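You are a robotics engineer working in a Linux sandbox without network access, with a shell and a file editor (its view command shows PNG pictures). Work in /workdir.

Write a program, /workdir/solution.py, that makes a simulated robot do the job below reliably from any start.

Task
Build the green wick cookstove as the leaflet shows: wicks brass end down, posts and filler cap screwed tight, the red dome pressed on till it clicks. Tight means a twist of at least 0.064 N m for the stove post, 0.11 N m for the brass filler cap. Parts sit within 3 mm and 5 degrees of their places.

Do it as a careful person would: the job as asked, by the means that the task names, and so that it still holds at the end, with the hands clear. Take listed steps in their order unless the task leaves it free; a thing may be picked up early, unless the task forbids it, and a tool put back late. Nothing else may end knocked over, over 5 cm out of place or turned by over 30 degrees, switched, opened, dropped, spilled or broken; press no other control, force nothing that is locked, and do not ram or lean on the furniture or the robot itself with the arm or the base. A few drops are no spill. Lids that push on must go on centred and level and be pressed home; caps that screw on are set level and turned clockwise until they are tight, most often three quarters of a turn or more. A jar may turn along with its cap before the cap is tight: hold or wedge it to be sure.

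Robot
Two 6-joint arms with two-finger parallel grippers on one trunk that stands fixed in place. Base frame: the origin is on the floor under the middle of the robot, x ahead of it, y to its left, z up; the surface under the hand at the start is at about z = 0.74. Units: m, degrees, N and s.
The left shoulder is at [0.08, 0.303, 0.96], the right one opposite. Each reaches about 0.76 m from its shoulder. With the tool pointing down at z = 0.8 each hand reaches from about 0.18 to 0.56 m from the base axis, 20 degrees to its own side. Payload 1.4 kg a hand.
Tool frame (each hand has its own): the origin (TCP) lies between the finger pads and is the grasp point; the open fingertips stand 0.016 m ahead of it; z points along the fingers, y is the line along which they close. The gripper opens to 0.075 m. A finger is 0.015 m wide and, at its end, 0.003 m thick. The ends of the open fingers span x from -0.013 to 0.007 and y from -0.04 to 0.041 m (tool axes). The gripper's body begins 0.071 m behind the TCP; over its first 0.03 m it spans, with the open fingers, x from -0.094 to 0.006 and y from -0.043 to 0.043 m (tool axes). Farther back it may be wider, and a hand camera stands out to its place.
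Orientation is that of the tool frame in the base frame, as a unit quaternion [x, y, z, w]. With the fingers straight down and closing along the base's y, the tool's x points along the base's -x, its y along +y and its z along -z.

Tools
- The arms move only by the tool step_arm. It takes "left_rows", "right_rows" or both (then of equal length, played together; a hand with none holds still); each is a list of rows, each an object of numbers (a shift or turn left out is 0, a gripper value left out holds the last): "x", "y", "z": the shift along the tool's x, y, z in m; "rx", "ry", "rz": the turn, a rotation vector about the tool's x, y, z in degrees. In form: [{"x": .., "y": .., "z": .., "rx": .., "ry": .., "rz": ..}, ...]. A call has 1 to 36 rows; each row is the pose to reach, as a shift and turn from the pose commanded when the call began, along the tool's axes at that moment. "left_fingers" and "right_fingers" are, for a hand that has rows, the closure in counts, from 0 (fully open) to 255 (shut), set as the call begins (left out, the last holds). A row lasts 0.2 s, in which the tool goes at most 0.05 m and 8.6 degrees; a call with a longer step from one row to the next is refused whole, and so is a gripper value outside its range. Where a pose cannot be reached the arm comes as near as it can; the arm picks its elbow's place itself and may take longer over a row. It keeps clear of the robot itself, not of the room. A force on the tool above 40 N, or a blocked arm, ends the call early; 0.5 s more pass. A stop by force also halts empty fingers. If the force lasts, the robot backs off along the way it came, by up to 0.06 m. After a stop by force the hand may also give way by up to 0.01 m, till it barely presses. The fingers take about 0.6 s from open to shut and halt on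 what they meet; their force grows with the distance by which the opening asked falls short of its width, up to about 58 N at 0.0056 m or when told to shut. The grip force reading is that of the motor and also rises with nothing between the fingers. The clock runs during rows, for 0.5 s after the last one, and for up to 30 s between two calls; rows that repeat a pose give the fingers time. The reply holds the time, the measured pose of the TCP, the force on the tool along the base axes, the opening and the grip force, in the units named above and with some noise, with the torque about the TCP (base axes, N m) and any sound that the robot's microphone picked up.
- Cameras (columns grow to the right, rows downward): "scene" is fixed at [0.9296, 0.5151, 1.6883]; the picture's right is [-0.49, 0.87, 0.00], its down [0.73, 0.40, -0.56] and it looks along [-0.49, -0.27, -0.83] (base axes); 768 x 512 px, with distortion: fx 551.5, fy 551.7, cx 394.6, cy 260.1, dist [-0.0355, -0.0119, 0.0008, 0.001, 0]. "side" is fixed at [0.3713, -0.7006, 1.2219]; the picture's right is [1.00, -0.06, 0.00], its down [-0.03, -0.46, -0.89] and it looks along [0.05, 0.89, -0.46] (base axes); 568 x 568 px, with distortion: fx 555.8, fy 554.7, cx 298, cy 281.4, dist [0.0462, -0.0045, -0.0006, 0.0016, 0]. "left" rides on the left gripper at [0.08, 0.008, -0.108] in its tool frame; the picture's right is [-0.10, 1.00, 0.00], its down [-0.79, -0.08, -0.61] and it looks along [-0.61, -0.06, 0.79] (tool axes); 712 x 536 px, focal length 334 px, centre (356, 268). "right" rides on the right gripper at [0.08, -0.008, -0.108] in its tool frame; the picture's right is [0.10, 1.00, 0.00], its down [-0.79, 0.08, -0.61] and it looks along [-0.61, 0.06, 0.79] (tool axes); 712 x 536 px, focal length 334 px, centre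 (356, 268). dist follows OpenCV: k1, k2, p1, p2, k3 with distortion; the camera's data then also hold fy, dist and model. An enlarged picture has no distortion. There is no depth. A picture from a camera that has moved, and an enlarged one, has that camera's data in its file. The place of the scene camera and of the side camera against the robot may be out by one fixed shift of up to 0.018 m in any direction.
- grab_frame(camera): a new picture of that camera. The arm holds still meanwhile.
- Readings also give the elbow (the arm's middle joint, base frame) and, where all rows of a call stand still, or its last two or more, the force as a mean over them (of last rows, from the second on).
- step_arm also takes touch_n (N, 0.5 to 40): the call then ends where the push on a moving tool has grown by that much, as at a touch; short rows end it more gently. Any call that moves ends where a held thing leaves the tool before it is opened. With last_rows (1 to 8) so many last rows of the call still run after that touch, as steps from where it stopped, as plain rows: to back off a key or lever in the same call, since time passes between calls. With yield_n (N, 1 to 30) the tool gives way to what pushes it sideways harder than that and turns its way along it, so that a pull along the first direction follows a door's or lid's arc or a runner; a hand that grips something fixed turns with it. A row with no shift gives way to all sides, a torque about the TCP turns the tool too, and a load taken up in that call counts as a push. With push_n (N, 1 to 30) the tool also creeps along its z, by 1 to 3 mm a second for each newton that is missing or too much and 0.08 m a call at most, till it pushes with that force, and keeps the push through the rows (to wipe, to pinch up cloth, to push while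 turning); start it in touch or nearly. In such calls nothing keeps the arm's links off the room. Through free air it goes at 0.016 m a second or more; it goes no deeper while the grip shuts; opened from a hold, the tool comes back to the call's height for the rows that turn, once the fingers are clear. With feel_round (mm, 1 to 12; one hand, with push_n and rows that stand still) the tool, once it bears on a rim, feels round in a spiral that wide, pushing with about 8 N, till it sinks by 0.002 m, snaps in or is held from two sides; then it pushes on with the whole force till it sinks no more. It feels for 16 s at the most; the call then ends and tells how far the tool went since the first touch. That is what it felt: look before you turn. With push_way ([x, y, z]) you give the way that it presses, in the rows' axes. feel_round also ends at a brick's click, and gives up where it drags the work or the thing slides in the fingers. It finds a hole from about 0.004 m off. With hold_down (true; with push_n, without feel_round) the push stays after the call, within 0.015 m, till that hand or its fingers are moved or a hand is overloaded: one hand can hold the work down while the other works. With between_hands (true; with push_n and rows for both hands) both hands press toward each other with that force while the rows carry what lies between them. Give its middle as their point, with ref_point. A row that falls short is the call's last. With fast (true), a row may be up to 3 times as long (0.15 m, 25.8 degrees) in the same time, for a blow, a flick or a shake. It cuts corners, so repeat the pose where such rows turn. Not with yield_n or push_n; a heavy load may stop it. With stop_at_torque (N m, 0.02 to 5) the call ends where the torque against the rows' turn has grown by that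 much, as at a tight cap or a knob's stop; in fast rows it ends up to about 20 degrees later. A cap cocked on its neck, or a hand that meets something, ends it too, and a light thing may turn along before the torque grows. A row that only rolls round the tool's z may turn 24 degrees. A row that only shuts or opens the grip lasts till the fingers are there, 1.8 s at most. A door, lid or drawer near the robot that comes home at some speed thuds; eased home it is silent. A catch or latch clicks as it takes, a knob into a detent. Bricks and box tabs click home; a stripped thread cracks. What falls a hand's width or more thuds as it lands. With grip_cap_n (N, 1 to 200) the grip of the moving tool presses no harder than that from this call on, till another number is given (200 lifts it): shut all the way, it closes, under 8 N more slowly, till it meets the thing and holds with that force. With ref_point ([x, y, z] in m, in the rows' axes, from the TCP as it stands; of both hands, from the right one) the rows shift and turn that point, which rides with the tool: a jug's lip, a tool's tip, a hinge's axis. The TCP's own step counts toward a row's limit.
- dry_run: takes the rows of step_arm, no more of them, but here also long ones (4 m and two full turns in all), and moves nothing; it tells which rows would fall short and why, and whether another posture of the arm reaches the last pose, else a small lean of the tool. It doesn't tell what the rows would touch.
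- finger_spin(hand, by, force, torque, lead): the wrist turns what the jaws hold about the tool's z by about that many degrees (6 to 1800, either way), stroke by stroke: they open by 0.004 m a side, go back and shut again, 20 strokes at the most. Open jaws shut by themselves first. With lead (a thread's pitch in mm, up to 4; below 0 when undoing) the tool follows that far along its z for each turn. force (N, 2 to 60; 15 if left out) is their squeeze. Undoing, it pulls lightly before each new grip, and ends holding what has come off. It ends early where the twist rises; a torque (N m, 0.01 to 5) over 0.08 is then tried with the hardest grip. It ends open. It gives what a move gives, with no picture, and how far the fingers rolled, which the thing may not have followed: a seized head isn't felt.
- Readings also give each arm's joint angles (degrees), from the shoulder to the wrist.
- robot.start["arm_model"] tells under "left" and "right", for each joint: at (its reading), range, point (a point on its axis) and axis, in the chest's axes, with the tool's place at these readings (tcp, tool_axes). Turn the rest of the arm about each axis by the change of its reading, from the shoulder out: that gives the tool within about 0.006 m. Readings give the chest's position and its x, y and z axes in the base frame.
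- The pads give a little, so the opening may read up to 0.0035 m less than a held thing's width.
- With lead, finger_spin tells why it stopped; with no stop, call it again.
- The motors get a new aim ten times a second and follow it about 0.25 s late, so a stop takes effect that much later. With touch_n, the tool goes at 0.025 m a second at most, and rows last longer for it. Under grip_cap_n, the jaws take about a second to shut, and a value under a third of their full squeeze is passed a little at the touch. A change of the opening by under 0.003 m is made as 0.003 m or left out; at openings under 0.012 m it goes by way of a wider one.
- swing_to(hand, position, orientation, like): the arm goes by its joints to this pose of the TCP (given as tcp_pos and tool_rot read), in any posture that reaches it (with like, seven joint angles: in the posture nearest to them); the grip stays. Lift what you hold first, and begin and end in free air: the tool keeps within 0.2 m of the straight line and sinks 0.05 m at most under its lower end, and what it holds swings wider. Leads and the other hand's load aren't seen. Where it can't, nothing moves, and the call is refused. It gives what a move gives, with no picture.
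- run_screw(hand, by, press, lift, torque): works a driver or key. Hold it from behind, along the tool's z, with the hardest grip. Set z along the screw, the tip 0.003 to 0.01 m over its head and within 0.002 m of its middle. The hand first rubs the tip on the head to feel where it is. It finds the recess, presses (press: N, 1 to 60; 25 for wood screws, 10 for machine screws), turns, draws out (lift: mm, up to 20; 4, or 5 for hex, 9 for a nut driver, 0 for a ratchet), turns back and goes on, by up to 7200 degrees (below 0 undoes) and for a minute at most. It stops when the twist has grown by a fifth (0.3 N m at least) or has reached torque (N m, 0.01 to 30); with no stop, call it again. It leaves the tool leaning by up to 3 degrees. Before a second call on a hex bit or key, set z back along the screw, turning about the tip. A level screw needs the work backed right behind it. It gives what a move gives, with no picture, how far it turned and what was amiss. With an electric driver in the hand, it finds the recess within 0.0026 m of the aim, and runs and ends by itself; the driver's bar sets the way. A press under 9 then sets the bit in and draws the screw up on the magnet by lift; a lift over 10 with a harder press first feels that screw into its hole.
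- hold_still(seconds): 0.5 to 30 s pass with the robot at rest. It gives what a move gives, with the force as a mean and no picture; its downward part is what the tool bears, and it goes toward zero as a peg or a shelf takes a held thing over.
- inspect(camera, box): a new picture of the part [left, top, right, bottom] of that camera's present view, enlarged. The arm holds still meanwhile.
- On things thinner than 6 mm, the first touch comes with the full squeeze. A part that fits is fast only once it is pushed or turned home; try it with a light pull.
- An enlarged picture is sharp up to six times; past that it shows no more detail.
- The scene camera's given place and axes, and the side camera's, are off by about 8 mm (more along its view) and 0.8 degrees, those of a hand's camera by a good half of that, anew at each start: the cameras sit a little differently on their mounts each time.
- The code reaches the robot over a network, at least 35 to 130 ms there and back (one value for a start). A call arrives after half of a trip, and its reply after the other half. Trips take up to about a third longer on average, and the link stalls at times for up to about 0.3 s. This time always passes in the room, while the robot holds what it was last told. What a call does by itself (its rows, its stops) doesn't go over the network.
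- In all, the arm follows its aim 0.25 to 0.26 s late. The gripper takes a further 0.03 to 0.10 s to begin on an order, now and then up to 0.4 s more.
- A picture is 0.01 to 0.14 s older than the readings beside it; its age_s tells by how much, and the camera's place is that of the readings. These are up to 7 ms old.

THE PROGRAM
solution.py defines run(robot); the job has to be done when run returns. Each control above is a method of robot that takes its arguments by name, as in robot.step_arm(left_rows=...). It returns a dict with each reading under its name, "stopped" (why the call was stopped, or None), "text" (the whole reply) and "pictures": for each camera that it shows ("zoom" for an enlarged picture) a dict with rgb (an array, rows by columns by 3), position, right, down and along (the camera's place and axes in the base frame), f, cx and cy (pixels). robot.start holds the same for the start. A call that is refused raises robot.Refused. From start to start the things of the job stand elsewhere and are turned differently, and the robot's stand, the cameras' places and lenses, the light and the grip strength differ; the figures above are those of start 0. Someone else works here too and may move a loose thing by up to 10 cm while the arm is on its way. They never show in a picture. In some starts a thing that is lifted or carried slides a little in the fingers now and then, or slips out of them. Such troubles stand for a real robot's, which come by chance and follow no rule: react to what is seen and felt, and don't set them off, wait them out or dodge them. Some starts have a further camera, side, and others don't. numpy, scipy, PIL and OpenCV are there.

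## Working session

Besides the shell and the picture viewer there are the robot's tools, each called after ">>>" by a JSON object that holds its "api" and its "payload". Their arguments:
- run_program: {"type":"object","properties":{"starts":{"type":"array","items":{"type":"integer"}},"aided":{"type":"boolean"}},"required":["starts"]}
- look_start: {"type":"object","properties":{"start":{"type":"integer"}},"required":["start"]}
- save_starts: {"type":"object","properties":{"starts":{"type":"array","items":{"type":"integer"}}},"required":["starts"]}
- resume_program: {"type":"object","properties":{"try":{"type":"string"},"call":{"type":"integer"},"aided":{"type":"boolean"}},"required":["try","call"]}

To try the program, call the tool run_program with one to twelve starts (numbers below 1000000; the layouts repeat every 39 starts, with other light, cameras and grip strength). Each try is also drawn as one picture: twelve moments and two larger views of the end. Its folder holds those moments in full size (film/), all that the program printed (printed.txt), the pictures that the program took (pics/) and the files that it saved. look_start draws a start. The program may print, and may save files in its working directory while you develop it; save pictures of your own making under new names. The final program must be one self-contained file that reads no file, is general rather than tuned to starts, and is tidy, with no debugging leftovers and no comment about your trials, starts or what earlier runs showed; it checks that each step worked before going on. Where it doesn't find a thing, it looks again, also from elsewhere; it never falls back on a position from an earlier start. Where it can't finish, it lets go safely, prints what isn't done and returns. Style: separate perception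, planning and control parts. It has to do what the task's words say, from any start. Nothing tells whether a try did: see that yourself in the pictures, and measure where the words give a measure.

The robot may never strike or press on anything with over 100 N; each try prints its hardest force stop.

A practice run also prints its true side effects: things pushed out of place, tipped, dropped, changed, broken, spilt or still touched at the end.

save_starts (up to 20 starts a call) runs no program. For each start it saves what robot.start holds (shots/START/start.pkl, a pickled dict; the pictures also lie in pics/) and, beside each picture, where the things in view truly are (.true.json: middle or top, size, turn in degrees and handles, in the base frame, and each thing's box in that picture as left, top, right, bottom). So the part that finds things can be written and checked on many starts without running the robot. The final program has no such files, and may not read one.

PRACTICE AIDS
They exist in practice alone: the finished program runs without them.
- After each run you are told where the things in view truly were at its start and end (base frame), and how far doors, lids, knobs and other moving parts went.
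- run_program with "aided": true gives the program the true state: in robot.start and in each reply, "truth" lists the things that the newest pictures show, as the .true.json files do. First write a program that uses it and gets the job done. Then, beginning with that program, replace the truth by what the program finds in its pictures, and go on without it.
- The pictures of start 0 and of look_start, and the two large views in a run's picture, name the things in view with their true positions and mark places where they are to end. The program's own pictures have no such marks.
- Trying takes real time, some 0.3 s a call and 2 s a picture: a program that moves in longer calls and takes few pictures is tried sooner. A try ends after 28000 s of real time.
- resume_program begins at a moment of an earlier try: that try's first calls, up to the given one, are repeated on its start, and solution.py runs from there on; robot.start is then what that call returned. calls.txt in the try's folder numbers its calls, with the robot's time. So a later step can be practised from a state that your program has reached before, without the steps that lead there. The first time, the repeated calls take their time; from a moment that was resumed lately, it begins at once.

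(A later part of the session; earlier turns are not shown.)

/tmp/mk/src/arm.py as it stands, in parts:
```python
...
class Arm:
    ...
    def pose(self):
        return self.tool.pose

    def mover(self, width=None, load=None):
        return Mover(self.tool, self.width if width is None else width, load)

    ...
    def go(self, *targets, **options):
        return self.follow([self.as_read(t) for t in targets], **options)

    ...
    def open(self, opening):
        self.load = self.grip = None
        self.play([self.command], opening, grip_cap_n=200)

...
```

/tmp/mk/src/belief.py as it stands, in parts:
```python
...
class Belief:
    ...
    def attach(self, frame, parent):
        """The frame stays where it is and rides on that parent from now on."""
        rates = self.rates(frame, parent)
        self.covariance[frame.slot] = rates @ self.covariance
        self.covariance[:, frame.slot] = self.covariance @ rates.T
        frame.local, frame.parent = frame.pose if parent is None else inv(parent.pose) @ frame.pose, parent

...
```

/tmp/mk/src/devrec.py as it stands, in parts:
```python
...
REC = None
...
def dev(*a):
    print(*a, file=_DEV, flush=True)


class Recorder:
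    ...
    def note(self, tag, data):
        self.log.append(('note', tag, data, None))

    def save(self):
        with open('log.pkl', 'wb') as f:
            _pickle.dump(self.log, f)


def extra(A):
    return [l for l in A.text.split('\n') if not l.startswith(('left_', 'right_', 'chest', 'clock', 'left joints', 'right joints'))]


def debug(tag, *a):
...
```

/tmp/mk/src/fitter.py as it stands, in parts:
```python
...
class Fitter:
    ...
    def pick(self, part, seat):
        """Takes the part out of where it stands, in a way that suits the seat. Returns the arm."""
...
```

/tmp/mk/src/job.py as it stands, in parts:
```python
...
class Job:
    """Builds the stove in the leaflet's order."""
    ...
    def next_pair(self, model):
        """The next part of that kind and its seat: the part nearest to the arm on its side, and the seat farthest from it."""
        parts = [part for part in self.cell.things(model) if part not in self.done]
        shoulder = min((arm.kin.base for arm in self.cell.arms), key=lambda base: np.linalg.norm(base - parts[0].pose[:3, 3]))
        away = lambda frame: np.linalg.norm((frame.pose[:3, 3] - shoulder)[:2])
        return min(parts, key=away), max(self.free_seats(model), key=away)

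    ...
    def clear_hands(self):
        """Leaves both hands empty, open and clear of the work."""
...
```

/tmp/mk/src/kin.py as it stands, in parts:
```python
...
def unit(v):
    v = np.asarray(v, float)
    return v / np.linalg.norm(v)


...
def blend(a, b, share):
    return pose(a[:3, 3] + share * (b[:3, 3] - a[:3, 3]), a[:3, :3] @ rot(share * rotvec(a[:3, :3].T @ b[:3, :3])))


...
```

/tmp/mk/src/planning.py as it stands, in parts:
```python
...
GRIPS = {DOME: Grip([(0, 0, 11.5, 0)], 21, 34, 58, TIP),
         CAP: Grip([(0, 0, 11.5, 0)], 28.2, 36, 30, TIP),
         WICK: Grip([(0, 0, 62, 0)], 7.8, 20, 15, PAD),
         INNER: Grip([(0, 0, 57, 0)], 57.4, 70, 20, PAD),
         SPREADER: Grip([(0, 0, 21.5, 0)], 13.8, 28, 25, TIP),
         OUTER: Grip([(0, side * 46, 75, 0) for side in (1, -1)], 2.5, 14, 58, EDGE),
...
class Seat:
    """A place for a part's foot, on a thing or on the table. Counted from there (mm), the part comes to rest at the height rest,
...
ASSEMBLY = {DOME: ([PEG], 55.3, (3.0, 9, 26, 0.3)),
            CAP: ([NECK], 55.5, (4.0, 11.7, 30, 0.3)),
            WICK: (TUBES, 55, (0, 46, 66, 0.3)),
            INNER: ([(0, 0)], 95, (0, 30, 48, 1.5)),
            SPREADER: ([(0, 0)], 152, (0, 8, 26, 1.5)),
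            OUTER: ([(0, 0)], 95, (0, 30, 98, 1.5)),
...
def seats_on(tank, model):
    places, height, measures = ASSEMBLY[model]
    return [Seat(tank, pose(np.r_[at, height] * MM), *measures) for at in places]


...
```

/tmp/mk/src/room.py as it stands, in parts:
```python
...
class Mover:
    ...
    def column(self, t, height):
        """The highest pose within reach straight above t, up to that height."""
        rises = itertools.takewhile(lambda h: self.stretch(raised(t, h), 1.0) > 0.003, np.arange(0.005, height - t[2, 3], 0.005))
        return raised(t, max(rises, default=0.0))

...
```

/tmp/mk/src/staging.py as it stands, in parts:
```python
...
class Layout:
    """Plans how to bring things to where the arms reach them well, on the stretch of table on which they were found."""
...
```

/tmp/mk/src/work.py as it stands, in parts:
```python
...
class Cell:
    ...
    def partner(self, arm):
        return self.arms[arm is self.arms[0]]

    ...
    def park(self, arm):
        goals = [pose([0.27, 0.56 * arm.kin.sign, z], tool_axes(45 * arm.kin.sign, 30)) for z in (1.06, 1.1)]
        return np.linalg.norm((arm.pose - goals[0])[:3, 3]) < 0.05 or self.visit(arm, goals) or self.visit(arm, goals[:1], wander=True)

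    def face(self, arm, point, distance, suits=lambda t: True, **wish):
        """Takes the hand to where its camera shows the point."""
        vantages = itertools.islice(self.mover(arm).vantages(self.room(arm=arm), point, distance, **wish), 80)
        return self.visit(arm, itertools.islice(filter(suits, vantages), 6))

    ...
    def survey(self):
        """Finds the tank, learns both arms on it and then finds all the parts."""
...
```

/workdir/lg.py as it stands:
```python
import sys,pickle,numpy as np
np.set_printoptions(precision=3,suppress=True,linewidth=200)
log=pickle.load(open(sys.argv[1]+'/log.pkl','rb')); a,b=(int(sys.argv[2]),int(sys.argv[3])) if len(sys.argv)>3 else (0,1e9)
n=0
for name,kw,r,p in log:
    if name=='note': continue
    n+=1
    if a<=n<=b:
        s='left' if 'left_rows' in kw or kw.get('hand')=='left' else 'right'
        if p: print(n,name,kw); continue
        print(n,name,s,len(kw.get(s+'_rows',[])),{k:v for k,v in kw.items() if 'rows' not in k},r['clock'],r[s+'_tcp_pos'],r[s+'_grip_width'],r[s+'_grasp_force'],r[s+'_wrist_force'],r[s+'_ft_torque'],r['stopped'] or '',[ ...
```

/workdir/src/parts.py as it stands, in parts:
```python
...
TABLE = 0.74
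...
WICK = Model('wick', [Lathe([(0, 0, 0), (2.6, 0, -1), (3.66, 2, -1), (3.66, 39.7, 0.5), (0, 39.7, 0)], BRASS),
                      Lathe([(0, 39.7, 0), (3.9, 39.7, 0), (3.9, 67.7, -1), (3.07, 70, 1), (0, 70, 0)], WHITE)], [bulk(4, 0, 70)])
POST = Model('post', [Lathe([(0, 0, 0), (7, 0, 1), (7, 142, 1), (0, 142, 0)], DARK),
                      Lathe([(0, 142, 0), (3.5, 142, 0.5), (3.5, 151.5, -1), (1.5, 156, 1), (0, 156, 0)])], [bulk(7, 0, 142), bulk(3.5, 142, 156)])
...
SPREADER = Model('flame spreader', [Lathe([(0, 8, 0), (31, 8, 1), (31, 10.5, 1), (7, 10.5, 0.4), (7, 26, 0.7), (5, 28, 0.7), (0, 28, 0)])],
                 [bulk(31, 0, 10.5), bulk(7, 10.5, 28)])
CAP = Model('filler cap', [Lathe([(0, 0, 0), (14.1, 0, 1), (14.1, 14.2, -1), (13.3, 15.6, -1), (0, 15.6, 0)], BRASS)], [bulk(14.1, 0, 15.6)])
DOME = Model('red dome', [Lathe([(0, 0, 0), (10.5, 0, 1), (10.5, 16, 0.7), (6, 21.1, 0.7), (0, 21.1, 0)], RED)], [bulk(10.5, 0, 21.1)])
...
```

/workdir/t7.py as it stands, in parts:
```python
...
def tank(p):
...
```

View /workdir/runs/037_start104/film.png

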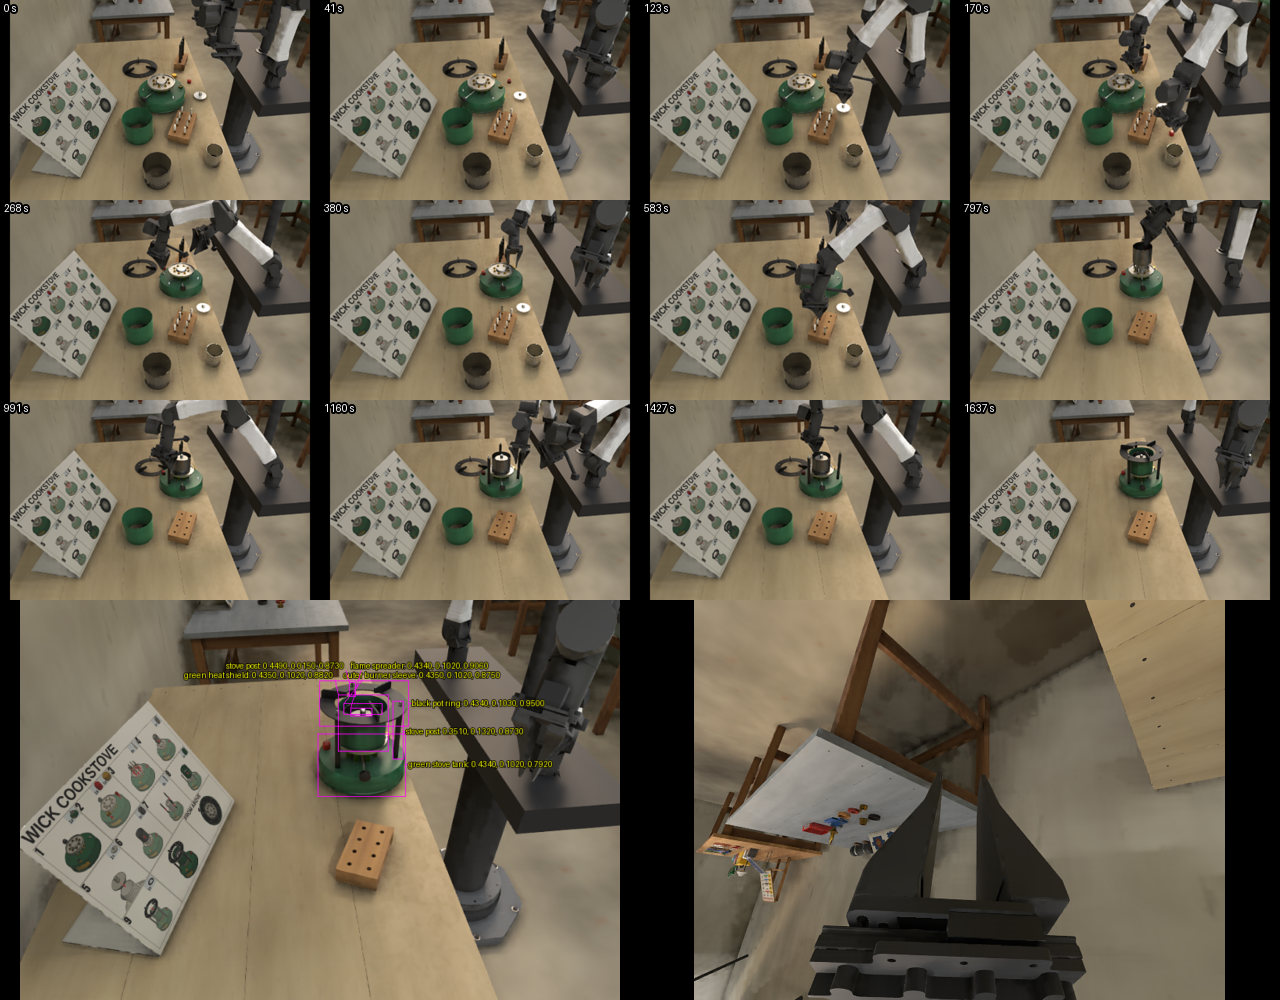

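```bash
cd /workdir && awk -F'[][ ]' '$2>=105 && $2<=137' runs/037_start148/dev.txt | cut -c1-220; ls runs/037_start148/pics | grep png | tail -8; python lg.py runs/037_start148 122 135 | cut -c1-250
```

```text
[105 61 333] drop 2.4 miss [ 0.22 -1.04  5.53 -0.4  -0.02] F [ 0.5 -0.4  0.8] w19.7  
[106 61 335] drop 2.4 miss [ 0.88 -0.57  2.97  0.02 -0.14] F [-1.4 -0.6  0.9] w19.7  
[107 61 336] drop 2.4 miss [-0.45 -0.28  0.89  0.01 -0.13] F [-0.4  0.5  0. ] w19.7  
[108 61 337] drop 2.4 miss [-0.79  0.41 -1.13  0.1  -0.08] F [-0.8  0.1  1.5] w19.7  
[109 61 338] drop 2.4 miss [ 2.76  2.45 -1.61 -0.58 -0.31] F [-1.5 -1.4  4.1] w19.7  
[113 61 342] obs red dome R f1047 0.82/0.82 n153 [ 5.07  1.76 -0.49 -0.08  0.18  0.09]
[113 61 342] obs red dome L f1570 0.86/0.86 n124 [ 2.86  0.23 -1.02  0.13 -0.01  0.2 ]
[113 61 342] SEATED red dome True [ 2.5  -0.34  0.31]
[113 62 343] PLAN red dome left 2.57 28 -40
[116 62 350] obs red dome L f1672 0.84/0.87 n266 [ 1.29  0.05 -0.31  0.03 -0.15  0.02]
[118 62 353] obs red dome L f1662 0.81/0.85 n300 [-1.26 -1.24  0.31  0.05  0.07 -0.1 ]
[122 62 358] at grip w34.1 F [-1.4  0.5  1. ] T [ 0.02  0.03 -0.02] [-0.09 -0.25 -0.58 -0.12 -0.31  0.01]  
[123 62 360] gripped w19.7 F [-1.1  2.1  1.1] T [-0.03  0.03  0.  ] [ 0.78 -0.89 -0.56 -0.12 -0.05  0.23]  
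[125 63 364] obs red dome own f1662 0.75/0.74 n207 [ 0.59 -1.07  0.88  0.27  0.38 -0.01]
[125 63 364] held [-0.11  0.08  1.51  0.39  0.4  -0.24]
[126 63 366] TROUBLE the red dome slipped out of the fingers
[131 63 374] search red dome 0.57 0.49 (503 -100)
[133 63 377] search red dome 
[135 63 380] search red dome 0.58 0.51 (507 -96)
[135 63 380] FOUND AGAIN red dome [507.4  -96.37] [493.57 -34.84]
[135 64 380] TROUBLE no arm can take the red dome to its place
[137 64 384] TROUBLE no arm can take the red dome to its place
131_zoom.png
133_zoom.png
136_zoom.png
138_zoom.png
146_zoom.png
153_right.png
155_left.png
157_right.png
122 step_arm left 1 {} 199.4 [0.4714, -0.0616, 0.7654] 0.0341 0.1 [-1.4, 0.5, 1.0] [0.02, 0.03, -0.02]  
123 step_arm left 4 {'grip_cap_n': 58.0, 'left_fingers': 255} 201.0 [0.4723, -0.0622, 0.7654] 0.0197 58.9 [-1.1, 2.1, 1.1] [-0.03, 0.03, 0.0]  
124 step_arm left 4 {} 202.4 [0.4716, -0.0603, 0.7921] 0.0197 58.8 [-0.8, 1.1, -1.0] [-0.01, 0.0, 0.04]  
125 inspect {'camera': 'left', 'box': [295, 180, 438, 287]}
126 step_arm left 12 {} 204.1 [0.4914, -0.0371, 0.9106] 0.0 44.0 [-1.7, 0.6, -0.7] [-0.05, -0.02, 0.0] stopped in row 4 (left hand): the held thing left the tool; the commanded pose is now the measured one ['stopped in row 4 (left hand): the held thi
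127 step_arm right 5 {} 205.7 [0.2769, -0.5507, 1.1088] 0.0336 0.0 [-0.9, 1.4, -1.6] [-0.04, -0.03, 0.02]  
128 step_arm left 1 {'grip_cap_n': 200, 'left_fingers': 139} 206.7 [0.4914, -0.0372, 0.9106] 0.0341 0.0 [0.0, -0.2, 0.2] [-0.02, 0.0, 0.03]  
129 step_arm left 6 {} 208.5 [0.4908, -0.0376, 0.9617] 0.0341 0.1 [-2.4, 1.8, -1.0] [-0.01, -0.03, 0.0]  
130 step_arm right 11 {} 211.3 [0.3501, -0.1283, 0.924] 0.0336 0.1 [0.3, -0.1, 1.3] [0.0, 0.02, 0.0]  
131 grab_frame {'camera': 'right'}
132 step_arm left 3 {} 212.7 [0.4116, 0.0208, 0.9799] 0.0341 0.1 [2.8, -1.3, 0.4] [0.01, 0.01, 0.04]  
133 grab_frame {'camera': 'left'}
134 step_arm right 2 {} 213.8 [0.2767, -0.1382, 0.95] 0.0336 0.1 [-0.1, -0.1, -1.0] [-0.01, -0.01, 0.02]  
135 grab_frame {'camera': 'right'}
```

```bash
cd /workdir && python - <<'E'
from PIL import Image
ims=[Image.open('runs/037_start148/pics/%s.png'%n) for n in ('153_right','155_left','157_right')]
m=Image.new('RGB',(1424,1072))
for i,im in enumerate(ims): m.paste(im,(i%2*712,i//2*536))
m.paste(ims[2].crop((240,90,480,270)).resize((712,536),Image.LANCZOS),(712,536))
m.save('v/m.png')
E
```

```text
(no output)
```

View /workdir/v/m.png

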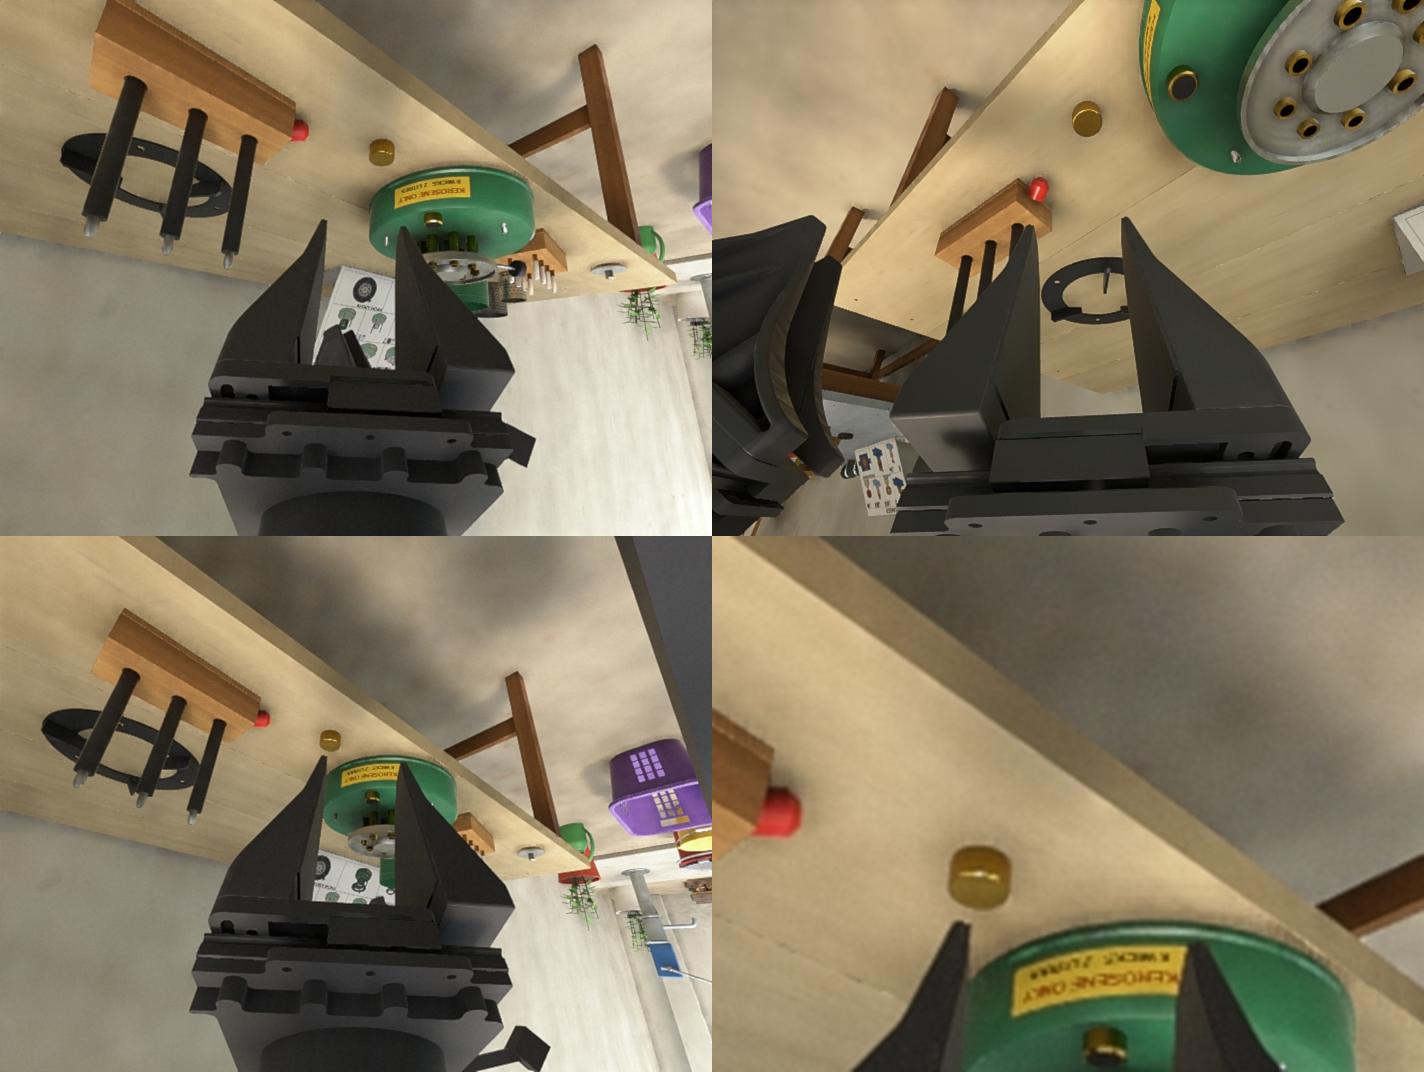

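```bash
cd /workdir
cat src/finding.py; sed -n 1,60p src/vision.py; sed -n 1,112p src/shapes.py
```

```text
from belief import *
from parts import *

CELL = 2 * MM


def ramp(value, low, high):
    return np.clip((value - low) / (high - low), 0, 1)


def circle(radius, count=48):
    """Points round a circle (mm), each with the direction of its normal (degrees)."""
    return [(*polar(radius, a), a) for a in np.arange(count) * 360 / count]


def rectangle(length, width):
    return ([(x, side * width / 2, 90) for x in np.linspace(-0.45, 0.45, 14) * length for side in (-1, 1)]
            + [(side * length / 2, y, 0) for y in np.linspace(-0.4, 0.4, 8) * width for side in (-1, 1)])


# Colours go by brightness, redness and blueness against the table's, all as logarithms.
COLOURS = {'green': lambda l, r, b: ramp(-r, 0.2, 0.4),
           'red': lambda l, r, b: ramp(r, 0.35, 0.6) * ramp(b, -0.1, 0.05),
           'brass': lambda l, r, b: ramp(-b, 0.1, 0.4) * ramp(r, -0.25, -0.1),
           'wood': lambda l, r, b: ramp(r, 0.07, 0.17) * ramp(-b, -0.1, 0.0),
           'black': lambda l, r, b: ramp(b - l, 0.3, 0.8) * ramp(r, -0.4, -0.25),
           'steel': lambda l, r, b: ramp(b, 0.03, 0.15) * ramp(r, -0.35, -0.22) * ramp(l, -0.8, -0.5),
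           'dull': lambda l, r, b: ramp(-l, 0.0, 0.35) * ramp(r, -0.3, -0.15) * ramp(-b, -0.25, -0.15),
           'table': lambda l, r, b: ramp(-np.hypot(r, b), -0.16, -0.08) * ramp(-abs(l), -0.7, -0.4)}


class Mark:
    """What gives a thing away from above: a level outline at some height (mm), its colour inside and the table round it."""

    def __init__(self, height, outline, colour, inside, around, turns=(0,)):
        self.height, self.colour, self.turns = height * MM, colour, turns
        self.outline, self.inside, self.around = (np.array(points, float) for points in (outline, inside, around))


MARKS = {TANK: Mark(52, circle(111), 'green', circle(100), circle(135)),
         SHIELD: Mark(95, circle(59.4), 'green', circle(55), circle(72)),
         OUTER: Mark(80, circle(46.2), 'dull', circle(41), circle(58)),
         INNER: Mark(65, circle(28.7), 'dull', circle(24), circle(40)),
         SPREADER: Mark(9.5, circle(31), 'steel', circle(23), circle(40)),
         CAP: Mark(13, circle(14.1, 24), 'brass', circle(10, 12), circle(26, 24)),
         DOME: Mark(13, circle(10.5, 24), 'red', circle(5, 8), circle(24, 24)),
         RING: Mark(3, circle(105) + circle(68, 32), 'black', circle(75) + circle(97), circle(118) + circle(40)),
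         WICK_BLOCK: Mark(35.8, rectangle(150, 84), 'wood', rectangle(134, 68), rectangle(180, 114), range(0, 180, 4)),
         POST_BLOCK: Mark(39.8, rectangle(144.6, 60.6), 'wood', rectangle(129, 45), rectangle(175, 91), range(0, 180, 4))}


class View:
    """A picture with the camera's pose in the base frame and the bodies, in the camera's axes, that ride in front of it."""

    def __init__(self, picture, camera, screens=(), frame=None):
        self.picture, self.camera, self.screens, self.frame = picture, camera, list(screens), frame
        self.mask = np.ones(picture.rgb.shape[:2], np.float32)
        for solids, t in self.screens:
            for corners in (apply(t, s.corners) for s in solids if isinstance(s, Hull)):
                cv2.fillConvexPoly(self.mask, cv2.convexHull(np.clip(picture.pixels(corners), -3e4, 3e4).astype(np.int32)), 0.0)

    def look_down(self, xs, ys, height):
        """The picture laid onto a level plane, and where it shows that plane."""
        x, y = np.meshgrid(xs, ys)
        points = apply(inv(self.camera), np.stack([x, y, np.full_like(x, TABLE + height)], axis=-1))
        pixels = self.picture.pixels(points)
        seen = self.picture.inside(pixels) * (points[..., 2] > 0.03) * self.picture.sample(pixels, self.mask)
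        return self.picture.sample(pixels), seen.astype(np.float32)

    @cached_property
    def table_colour(self):
        image, seen = self.look_down(np.arange(0.3, 0.85, 0.005), np.arange(-0.45, 0.7, 0.005), 0)
        logs = np.log(image[seen > 0.5] + 8)
        hue = np.c_[logs[:, 0] - logs[:, 1], logs[:, 2] - logs[:, 1]]
        weight = (hue[:, 0] > -0.05) * (hue[:, 0] < 0.35) * (hue[:, 1] < -0.12) * ramp(logs[:, 1], 4.0, 4.5) + 1e-6
        middle = np.array([0.12, -0.3])
        for width in (0.15, 0.08, 0.05, 0.04):
            near = weight * np.exp(-0.5 * np.sum((hue - middle) ** 2, axis=1) / width ** 2) + 1e-12
            middle = near @ hue / near.sum()
        return near @ logs / near.sum()

    def colour(self, name, rgb):
        logs = np.log(rgb + 8) - self.table_colour
        return COLOURS[name](logs.mean(axis=-1), logs[..., 0] - logs[..., 1], logs[..., 2] - logs[..., 1]).astype(np.float32)


def propose(view, mark, low, high, keep=5):
    """The likeliest places (likeness, pose) of a thing standing on the table between the corners low and high."""
    pad = int(np.abs(mark.around[:, :2]).max() * 1.45 * MM / CELL)
    xs, ys = (np.arange(a - pad * CELL, b + pad * CELL, CELL) for a, b in zip(low, high))
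    image, seen = view.look_down(xs, ys, mark.height)
    logs = np.log(image + 12)
    slope_x, slope_y = (cv2.Sobel(logs, cv2.CV_32F, *order, scale=1 / 8) for order in ((1, 0), (0, 1)))
    steps = []
    for a in np.radians(np.arange(0, 180, 15)):
        across, along = (np.linalg.norm(u * slope_x + v * slope_y, axis=2) for u, v in ((np.cos(a), np.sin(a)), (-np.sin(a), np.cos(a))))
        size = np.maximum(across - along, 0).astype(np.float32)
        steps.append(cv2.dilate(size / (size + 0.06) * seen, np.ones((3, 3))) + 0.25 * (1 - seen))
    inside, around = (view.colour(name, image) * seen + 0.3 * (1 - seen) for name in (mark.colour, 'table'))

    def gather(points, turn, layer):
        cells = np.round(points[:, :2] @ rot_z(turn)[:2, :2].T * MM / CELL).astype(int) + pad
        return sum(layer(normal + turn)[j:j + len(ys) - 2 * pad, i:i + len(xs) - 2 * pad] for (i, j), normal in zip(cells, points[:, 2])) / len(points)

    best, best_turn = 0, 0
    for turn in mark.turns:
        likeness = (gather(mark.outline, turn, lambda a: steps[round(a / 15) % 12]) * (0.15 + gather(mark.inside, turn, lambda a: inside))
                    * (0.15 + np.minimum(gather(mark.around, turn, lambda a: around), 0.55)))
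        best, best_turn = np.maximum(best, likeness), np.where(likeness > best, turn, best_turn)
    peaks = np.argwhere(best == cv2.dilate(best, np.ones((13, 13))))
    peaks = peaks[np.argsort(-best[tuple(peaks.T)])[:keep]]
    return [(best[j, i], pose([xs[i + pad], ys[j + pad], TABLE], rot_z(best_turn[j, i]))) for j, i in peaks]
from shapes import *
import cv2
from scipy.linalg import block_diag

GOOD_FIT, FAIR_FIT = 0.5, 0.35


class Picture:
    """A picture without distortion, and the camera's place as the robot gave it."""

    def __init__(self, data):
        rgb = np.asarray(data['rgb'])
        self.f, self.centre = data['f'], np.array([data['cx'], data['cy']], float)
        if 'dist' in data:
            k = np.array([[self.f, 0, data['cx'] - 0.5], [0, data.get('fy', self.f), data['cy'] - 0.5], [0, 0, 1]])
            square = k.copy()
            square[1, 1] = self.f
            rgb = cv2.undistort(rgb, k, np.array(data['dist'], float), None, square)
        self.rgb = rgb
        self.size = np.array(rgb.shape[1::-1])
        self.smooth = cv2.GaussianBlur(rgb.astype(np.float32), (0, 0), 0.6)
        u, _, v = np.linalg.svd(np.array([data['right'], data['down'], data['along']]).T)
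        self.given = pose(data['position'], u @ v)

    def pixels(self, points):
        """Where points, given in the camera's axes, show."""
        return points[..., :2] / np.maximum(points[..., 2:], 1e-3) * self.f + self.centre

    def rays(self, pixels):
        xy = (np.asarray(pixels, float) - self.centre) / self.f
        return np.concatenate([xy, np.ones(xy.shape[:-1] + (1,))], axis=-1)

    def inside(self, pixels, margin=3):
        return np.all((pixels > margin) & (pixels < self.size - margin), axis=-1)

    def sample(self, pixels, image=None):
        image = self.smooth if image is None else image
        flat = (pixels - 0.5).astype(np.float32).reshape(-1, 2)
        padded = np.concatenate([flat, np.zeros((-len(flat) % 512 + 512, 2), np.float32)]).reshape(-1, 512, 2)
        values = cv2.remap(image, padded, None, cv2.INTER_LINEAR, borderMode=cv2.BORDER_REPLICATE)
        return values.reshape((-1,) + image.shape[2:])[:len(flat)].reshape(pixels.shape[:-1] + image.shape[2:])

    def normals(self, edges):
        """The edges' normals in the picture, pointing out of the thing."""
        at = self.pixels(edges.point)
        along, out = (self.pixels(edges.point + 1e-4 * v) - at for v in (edges.along, edges.out))
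        normal = along[:, ::-1] * [1, -1] / (np.linalg.norm(along, axis=1)[:, None] + 1e-12)
        return normal * np.where(np.sum(normal * out, axis=1) < 0, -1, 1)[:, None]

    def contrast(self, edges, reach):
        """How strongly the picture steps at each whole pixel along each edge's normal. Steps count for more in the dark."""
        at, normal = self.pixels(edges.point), self.normals(edges)
        spots = at[:, None] + np.arange(-reach - 2, reach + 3)[None, :, None] * normal[:, None]
        along = (normal[:, ::-1] * [1, -1])[:, None]
        colour = sum(self.sample(spots + k * along) for k in (-1.2, 0, 1.2)) / 3
        inward = (colour[:, :-2] - colour[:, 2:]) / 2 * np.sqrt(np.maximum(1, 90 / (colour[:, 1:-1].mean(axis=2, keepdims=True) + 15)))
        grey = inward.mean(axis=2, keepdims=True)
        size = np.sqrt(np.sum(grey ** 2 + 4 * (inward - grey) ** 2, axis=2) / 3)
        wrong_way = np.sum(inward * edges.step[:, None], axis=2) < 0
        return np.where(wrong_way, 4 * size / (size + 12), size) * self.inside(spots[:, 1:-1], 2)
from kin import *
from scipy.spatial import ConvexHull
from copy import copy

MM = 1e-3

# How the colour (r, g, b) steps when going from outside a thing's outline into it.
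ANY, DARK, GREEN, WHITE, BRASS, RED = ((0, 0, 0), (-1, -1, -1), (-1, 1, 0), (0, 0, 1), (1, 0.3, -1.3), (1, -1, 0))


class Edges:
    """Points on edges, with the edge's direction, the way out of the thing, a weight and a colour step."""
    FIELDS = ('point', 'along', 'out', 'weight', 'step')

    def __init__(self, point, along, out, weight, step):
        n = len(point)
        self.point = np.reshape(point, (n, 3))
        self.along, self.out, self.step = (np.broadcast_to(np.asarray(v, float), (n, 3)) for v in (along, out, step))
        self.weight = np.broadcast_to(np.asarray(weight, float), (n,))

    def __getitem__(self, keep):
        return Edges(*(getattr(self, f)[keep] for f in self.FIELDS))

    def __len__(self):
        return len(self.point)

    def moved(self, t):
        r = t[:3, :3].T
        return Edges(apply(t, self.point), self.along @ r, self.out @ r, self.weight, self.step)

    @classmethod
    def join(cls, many):
        many = list(many) or [Edges(np.zeros((0, 3)), UP, UP, 0, ANY)]
        return cls(*(np.concatenate([getattr(e, f) for e in many]) for f in cls.FIELDS))


def line_edges(a, b, out, weight, step, gap):
    n = int(np.linalg.norm(b - a) / gap)
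    share = ((np.arange(n) + 0.5) / max(n, 1))[:, None]
    return Edges(a + share * (b - a), unit(b - a), out, weight, step)


class Lathe:
    """A solid turned about an upright axis. The profile holds (radius, height, weight of that edge) in mm and
    runs with the solid on its left. A weight below 0 counts only where the edge is part of the outline."""

    def __init__(self, profile, step=ANY, at=(0, 0), sides=1.0, solid=True):
        profile = np.array(profile, float)
        self.rz, self.weight = profile[:, :2] * MM, profile[:, 2]
        self.at, self.step, self.sides, self.solid = np.array([at[0], at[1], 0.0]) * MM, np.array(step, float), sides, solid
        run = np.diff(self.rz, axis=0)
        self.normal = np.c_[run[:, 1], -run[:, 0]] / np.linalg.norm(run, axis=1)[:, None]
        self.level = np.sum(self.normal * self.rz[:-1], axis=1)

    def shifted(self, shift):
        other = copy(self)
        other.at = self.at + np.asarray(shift) * MM
        return other

    def edges(self, eye, gap):
        e = eye - self.at
        found = []
        for i, ((r, z), weight) in enumerate(zip(self.rz, self.weight)):
            if weight == 0 or r == 0:
                continue
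            n = int(np.clip(2 * np.pi * r / gap, 10, 160))
            a = (np.arange(n) + 0.5) * 2 * np.pi / n
            radial = np.c_[np.cos(a), np.sin(a), np.zeros(n)]
            pair = [(i - 1) % len(self.normal), i % len(self.normal)]
            facing = [self.normal[k, 0] * (radial @ e) + self.normal[k, 1] * e[2] > self.level[k] for k in pair]
            outline = facing[0] != facing[1]
            out = self.normal[pair].sum(axis=0)
            ring = Edges(self.at + r * radial + z * UP, radial[:, [1, 0, 2]] * [-1, 1, 0], out[0] * radial + out[1] * UP,
                         abs(weight), outline[:, None] * self.step)
            found.append(ring[outline | (facing[0] & (weight > 0))])
        for k, (nr, nz) in enumerate(self.normal):
            cosine = (self.level[k] - nz * e[2]) / (nr * np.hypot(e[0], e[1]) + 1e-12)
            if self.sides and nr > 0.5 and abs(cosine) < 1:
                for a in np.arctan2(e[1], e[0]) + np.arccos(cosine) * np.array([-1, 1]):
                    radial = np.array([np.cos(a), np.sin(a), 0.0])
                    ends = [self.at + r * radial + z * UP for r, z in self.rz[k:k + 2]]
                    found.append(line_edges(*ends, nr * radial + nz * UP, self.sides, self.step, gap))
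        return found

    def hides(self, eye, points):
        hidden = np.zeros(len(points), bool)
        if not self.solid:
            return hidden
        p = points - self.at
        d = eye - points
        d = d / np.linalg.norm(d, axis=1)[:, None]
        aa, bb, cc = d[:, 0] ** 2 + d[:, 1] ** 2, p[:, 0] * d[:, 0] + p[:, 1] * d[:, 1], p[:, 0] ** 2 + p[:, 1] ** 2
        near = np.flatnonzero(cc - np.minimum(bb, 0) ** 2 / (aa + 1e-12) < (self.rz[:, 0].max() + 1e-6) ** 2)
        if len(near) == 0:
            return hidden
        aa, bb, cc, pz, dz = (v[near, None] for v in (aa, bb, cc, p[:, 2], d[:, 2]))
        nr, nz = self.normal.T
        k0, k1 = self.level - nz * pz, nz * dz
        a, b, c = nr ** 2 * aa - k1 ** 2, nr ** 2 * bb + k0 * k1, nr ** 2 * cc - k0 ** 2
        spread = np.where(nr == 0, 0.0, b * b - a * c)
        run = np.diff(self.rz, axis=0)
        for sign in (-1, 1):
            t = (-b + sign * np.sqrt(np.abs(spread))) / (a + 1e-18)
            dr, dh = np.sqrt(np.abs(aa * t * t + 2 * bb * t + cc)) - self.rz[:-1, 0], pz + t * dz - self.rz[:-1, 1]
            share = (dr * run[:, 0] + dh * run[:, 1]) / np.sum(run ** 2, axis=1)
            hit = (spread >= 0) & (t > 0.7 * MM) & (share >= 0) & (share <= 1) & (np.abs(dr * nr + dh * nz) < 1e-5)
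            hidden[near] |= hit.any(axis=1)
        return hidden


class Spot(Lathe):
    """A flat round patch, such as the mouth of a hole, whose colour steps all round."""
```

```bash
cd /workdir && cat src/belief.py | sed -n 1,152p; sed -n 1,75p src/kin.py; cat dv.py
```

```text
from vision import *
from scipy.linalg import block_diag


class Frame:
    """A pose that rides on a parent frame, or stands in the base frame."""

    def __init__(self, local, parent=None):
        self.local, self.parent, self.slot = local, parent, None

    @property
    def pose(self):
        return self.local if self.parent is None else self.parent.pose @ self.local

    def twists(self, size):
        """How the frame moves in the base frame with each of the unknowns."""
        twists = np.zeros((6, size)) if self.parent is None else self.parent.twists(size)
        twists[:, self.slot] += carry(self.pose)
        return twists

    def correct(self, step):
        self.local = nudge(self.local, step)


class Thing(Frame):
    def __init__(self, model, local, parent=None):
        super().__init__(local, parent)
        self.model, self.seat = model, None

    def rides_on(self, other):
        return self is other or isinstance(self.parent, Thing) and self.parent.rides_on(other)


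class Tool:
    """An arm's tool frame. The joints read wrong by a lasting error and by one that changes as they turn (degrees), and by
    as much as shifts the tool a fixed way (m). That shift about makes up for the lasting error in the arm's rest posture.
    The whole arm is also tilted a little about its shoulder."""
    LASTING = np.array([0.6, 0.6, 0.6, 2.5, 2.5, 2.5])
    PASSING = np.array([0.1, 0.17, 0.2, 0.3, 0.22, 0.22])
    MEMORY = np.array([0.5, 25.0, 30.0, 30.0, 10.0, 10.0])
    REST = np.array([0.0, 10.0, 100.0, 70.0, 0.0, 0.0])

    def __init__(self, kin, q):
        self.kin, self.q, self.slot = kin, q, None
        self.lasting, self.passing, self.shift = np.zeros(6), np.zeros(6), np.zeros(3)
        self.pose = self.at(q)

    def covariance(self):
        """What is known of the errors beforehand."""
        causes = np.diag(np.r_[self.LASTING, self.PASSING, [2.5 * MM] * 3])
        causes[12:, :6] = -self.kin.rates(self.REST)[:, :3].T * np.radians(self.LASTING)
        return causes @ causes.T

    def drift(self, q):
        return self.kin.shifting(q) @ self.shift

    def joints(self, q):
        """The true joint angles at these readings."""
        return q + self.lasting + self.passing + self.drift(q)

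    def at(self, q):
        return self.kin.tilt @ self.kin.forward(self.joints(q))

    def reading(self, t):
        """The joints' readings when the tool truly is at t, or as near to it as they can come."""
        goal, tried = pose(-self.shift) @ inv(self.kin.tilt) @ t, []
        for _ in range(4):
            q, slack = self.kin.inverse(goal)
            q -= self.lasting + self.passing
            miss = offset(self.at(q), t)
            tried.append((np.linalg.norm(miss[:3]) if slack > 0.002 else np.inf, q))
            goal = nudge(goal, miss)
        return min(tried, key=lambda option: option[0])[1]

    def twists(self, size):
        points, axes, _ = self.kin.frames(self.joints(self.q))
        joints = np.radians(np.c_[np.cross(points, axes), axes].T)
        twists = np.zeros((6, size))
        twists[:, self.slot] = np.c_[joints, joints, joints @ self.kin.shifting(self.q)]
        return twists

    def correct(self, step):
        self.lasting, self.passing, self.shift = self.lasting + step[:6], self.passing + step[6:12], self.shift + step[12:]
        self.pose = self.at(self.q)


class Belief:
    """A Kalman filter over the arms' errors, the cameras' mounts and the poses of all things, standing or held."""

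    def __init__(self):
        self.frames, self.covariance = [], np.zeros((0, 0))

    def enrol(self, frame, covariance):
        size = len(self.covariance)
        frame.slot = slice(size, size + len(covariance))
        self.frames.append(frame)
        self.covariance = block_diag(self.covariance, covariance)
        return frame

    def rates(self, frame, against):
        """How the frame's pose against another frame (None: the base) changes with the unknowns, in its own axes."""
        size = len(self.covariance)
        return carry(inv(frame.pose)) @ (frame.twists(size) - (0 if against is None else against.twists(size)))

    def relative(self, frame, against):
        """The frame's pose in the axes of another, and its covariance."""
        rates = self.rates(frame, against)
        return inv(against.pose) @ frame.pose, rates @ self.covariance @ rates.T

    def sight(self, camera, frame, fit, floor):
        """Takes in a picture's fit, trusting it no further than the covariance floor."""
        temper = np.linalg.inv(np.eye(6) + fit.information @ floor)
        information, pull = temper @ fit.information, temper @ fit.pull
        total = np.zeros(len(self.covariance))
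        for _ in range(3):
            rates = self.rates(frame, camera)
            miss = offset(fit.pose, inv(camera.pose) @ frame.pose) - rates @ total
            gain = self.covariance @ rates.T @ np.linalg.inv(np.eye(6) + information @ rates @ self.covariance @ rates.T)
            step = gain @ (pull - information @ miss) - total
            total += step
            for f in self.frames:
                f.correct(step[f.slot])
        self.covariance -= gain @ information @ rates @ self.covariance
        self.covariance = (self.covariance + self.covariance.T) / 2

    def moved(self, tool, q):
        """The arm's joints have turned to these readings."""
        kept = np.exp(-np.abs(q - tool.q) / tool.MEMORY)
        slot = slice(tool.slot.start + 6, tool.slot.start + 12)
        self.covariance[slot] *= kept[:, None]
        self.covariance[:, slot] *= kept
        self.covariance[slot, slot] += np.diag(tool.PASSING ** 2 * (1 - kept ** 2))
        tool.q, tool.passing = q, tool.passing * kept
        tool.pose = tool.at(q)

    def loosen(self, frame, covariance):
        """The frame may have moved by that much."""
        self.covariance[frame.slot, frame.slot] += covariance

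    def attach(self, frame, parent):
        """The frame stays where it is and rides on that parent from now on."""
        rates = self.rates(frame, parent)
        self.covariance[frame.slot] = rates @ self.covariance
        self.covariance[:, frame.slot] = self.covariance @ rates.T
        frame.local, frame.parent = frame.pose if parent is None else inv(parent.pose) @ frame.pose, parent

    def reset(self, frame, local, parent, covariance):
        """Forgets all that was known of the frame."""
        self.covariance[frame.slot] = 0
        self.covariance[:, frame.slot] = 0
        self.loosen(frame, covariance)
        frame.local, frame.parent = local, parent
import numpy as np
from scipy.spatial.transform import Rotation

UP = np.array([0.0, 0.0, 1.0])
CAMERA, CAMERA_PITCH = np.array([0.0798, 0.0, -0.1077]), 37.73


def unit(v):
    v = np.asarray(v, float)
    return v / np.linalg.norm(v)


def rot(vector):
    """Rotation matrix of a rotation vector in radians."""
    x, y, z = vector
    angle = np.sqrt(x * x + y * y + z * z)
    k = np.array([[0.0, -z, y], [z, 0.0, -x], [-y, x, 0.0]])
    if angle < 1e-9:
        return np.eye(3) + k
    return np.eye(3) + np.sin(angle) / angle * k + (1 - np.cos(angle)) / angle ** 2 * (k @ k)


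def rotvec(matrix):
    return Rotation.from_matrix(matrix).as_rotvec()


def rot_z(degrees):
    return rot([0, 0, np.radians(degrees)])


def pose(position=(0, 0, 0), axes=None):
    t = np.eye(4)
    t[:3, 3] = position
    if axes is not None:
        t[:3, :3] = axes
    return t


def inv(t):
    return pose(-t[:3, :3].T @ t[:3, 3], t[:3, :3].T)


def apply(t, points):
    return np.asarray(points, float) @ t[:3, :3].T + t[:3, 3]


def blend(a, b, share):
    return pose(a[:3, 3] + share * (b[:3, 3] - a[:3, 3]), a[:3, :3] @ rot(share * rotvec(a[:3, :3].T @ b[:3, :3])))


def raised(t, height):
    return pose(height * UP) @ t


def bearing(vector):
    return np.degrees(np.arctan2(vector[1], vector[0]))


def wrap(degrees):
    return (degrees + 180.0) % 360.0 - 180.0


def tool_axes(heading, lean):
    """Jaws level, fingers leaning from straight down toward the compass heading (degrees)."""
    s, c = np.sin(np.radians(lean)), np.cos(np.radians(lean))
    return rot_z(heading) @ np.array([[-c, 0, s], [0, 1, 0], [-s, 0, -c]])


class Kinematics:
    """One arm. Angles in degrees: swing, shoulder, elbow, wrist pitch, wrist yaw, roll."""
    UPPER, FORE, FORE_SIDE, WRIST, HAND, CRANK, SHOULDER = 0.264, 0.245, 0.06, 0.074, 0.1663, 0.044, 0.02
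    LOW = np.array([-148.0, -88.0, 2.0, -88.0, -88.0, -118.0])
    HIGH = np.array([148.0, 118.0, 175.0, 88.0, 88.0, 118.0])

    def __init__(self, side):
import sys; sys.path.insert(0,'/workdir/src')
import json,glob,pickle,cv2,numpy as np
from PIL import Image
from kin import *
np.set_printoptions(precision=4,suppress=True,linewidth=200)
def loadpic(f):
    d=json.load(open(f.replace('.png','.json'))); d['rgb']=np.array(Image.open(f).convert('RGB')); return d
def campose(d):
    A=np.array([d['right'],d['down'],d['along']]).T; u,_,v=np.linalg.svd(A); return pose(d['position'],u@v)
def proj(d,T,P):
    c=apply(inv(T),P); return c[...,:2]/c[...,2:]*d['f']+[d['cx'],d['cy']]
def holes(rgb):
    g=rgb.astype(np.float32); v=g.max(2)
    brass=((g[...,0]-g[...,2])>0.5*g[...,0])&(g[...,0]>70)
    n,lab,st,ce=cv2.connectedComponentsWithStats((v<50).astype(np.uint8))
    out=[]
    for i in range(1,n):
        if 15<st[i,4]<3000:
            m=(lab==i).astype(np.uint8); ring=cv2.dilate(m,np.ones((5,5)))>cv2.dilate(m,np.ones((3,3)))
            if brass[ring].mean()>0.4: out.append((*ce[i],st[i,4]))
    return np.array(out)
def views(run):
    """(tag, side, q, picture) of each full hand picture of a survey"""
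    log=pickle.load(open(run+'/log.pkl','rb')); out=[]
    files={}
    for f in glob.glob(run+'/pics/*.json'):
        d=json.load(open(f)); files[(tuple(d['position']),tuple(d['along']),d['f'],d['cx'],d['age_s'])]=f.replace('.json','.png')
    tag=None
    for name,kw,r,p in log:
        if name=='note':
            if kw=='view': tag=r
            continue
        if 'left_tcp_pos' in r: last=r
        for c,d in p.items():
            f=files.get((tuple(d['position']),tuple(d['along']),d['f'],d['cx'],d['age_s']))
            out.append(dict(tag=tag,cam=kw.get('camera'),kind=c,r=last,file=f,d=d))
    return out
from vision import *
def draw(pic,items,scale=1,rgb=None):
    im=cv2.resize(pic.rgb if rgb is None else rgb,None,fx=scale,fy=scale,interpolation=cv2.INTER_CUBIC)
    cols=[(255,0,255),(0,255,255),(255,255,0),(255,0,0)]
    for k,e in enumerate(items):
        for u in pic.pixels(e.point)*scale:
            im[min(int(u[1]),im.shape[0]-1),min(int(u[0]),im.shape[1]-1)]=cols[k%4]
            if scale>1: cv2.circle(im,(int(u[0]),int(u[1])),1,cols[k%4],-1)
    return im
from mont import mont
def observed(run,name=None):
    """observe notes of a run, each with its picture file"""
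    log=pickle.load(open(run+'/log.pkl','rb')); files={}; out=[]
    for f in glob.glob(run+'/pics/*.json'):
        d=json.load(open(f)); files[(tuple(d['position']),tuple(d['along']),d['f'],d['cx'],d['age_s'])]=f.replace('.json','.png')
    for n,k,r,p in log:
        if p:
            d=list(p.values())[0]; f=files.get((tuple(d['position']),tuple(d['along']),d['f'],d['cx'],d['age_s']))
        if n=='note' and k=='observe' and name in(None,r['name']): out.append(dict(r,file=f))
    return out
```

```bash
cd /workdir && cat > src/exp26.py <<'E'
def test(robot):
    job = Job(robot); cell, f = job.cell, job.fitter
    cell.survey()
    job.layout = Layout(cell.eyes.things)
    job.seats = {model: seats_on(cell.tank, model) for model in ASSEMBLY}
    debug('checkpoint', 'arrange', job)
    rnd = np.random.default_rng(int(cell.tank.pose[0, 3] * 1e3))
    for model in (DOME, CAP, WICK, WICK, SPREADER, WICK, WICK, POST):
        try:
            part, seat = job.next_pair(model)
            arm = f.pick(part, Seat(None, part.pose, rise=80))
            way = unit((cell.tank.pose[:3, 3] - arm.pose[:3, 3]) * [1, 1, 0]) * rnd.uniform(0, 0.04)
            goal = pose(way) @ arm.mover().column(arm.pose, arm.pose[2, 3] + 0.1)
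            arm.go(blend(arm.pose, goal, 0.15))
            last = part.pose
            arm.load = arm.grip = None
            arm.go(goal, opening=GRIPS[model].opening, grip_cap_n=200, pace=0.03)
            dev('DROPPED', model.name, last[:3, 3], extra(arm))
            f.belief.attach(part, None)
            cell.eyes.things.remove(part)
            spot = np.r_[last[:2, 3], TABLE]
            for a, wish in ((arm, dict(lean=10)), (arm, dict(lean=25, veer=45)), (cell.partner(arm), dict(lean=20))):
                if cell.face(a, spot, 0.3, **wish):
                    view = cell.eyes.view(a)
                    REC.note('fallen', dict(n=REC.n, name=model.name, camera=view.camera, last=last, truth=REC.truth, screens=view.screens,
                                            things=[(o.model.name, o.pose) for o in cell.eyes.things]))
            cell.park(cell.partner(arm))
        except Trouble as e:
            dev('FAILED', e)
            job.clear_hands()
E
sed -i 's/truth=REC.truth, screens=view.screens,/truth=REC.truth, arms=[(x.side, x.pose, x.width, x.tool.q) for x in cell.arms], side=a.side,/' src/exp26.py
python build.py devrec exp0 exp26
```

```text
2649 solution.py
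```

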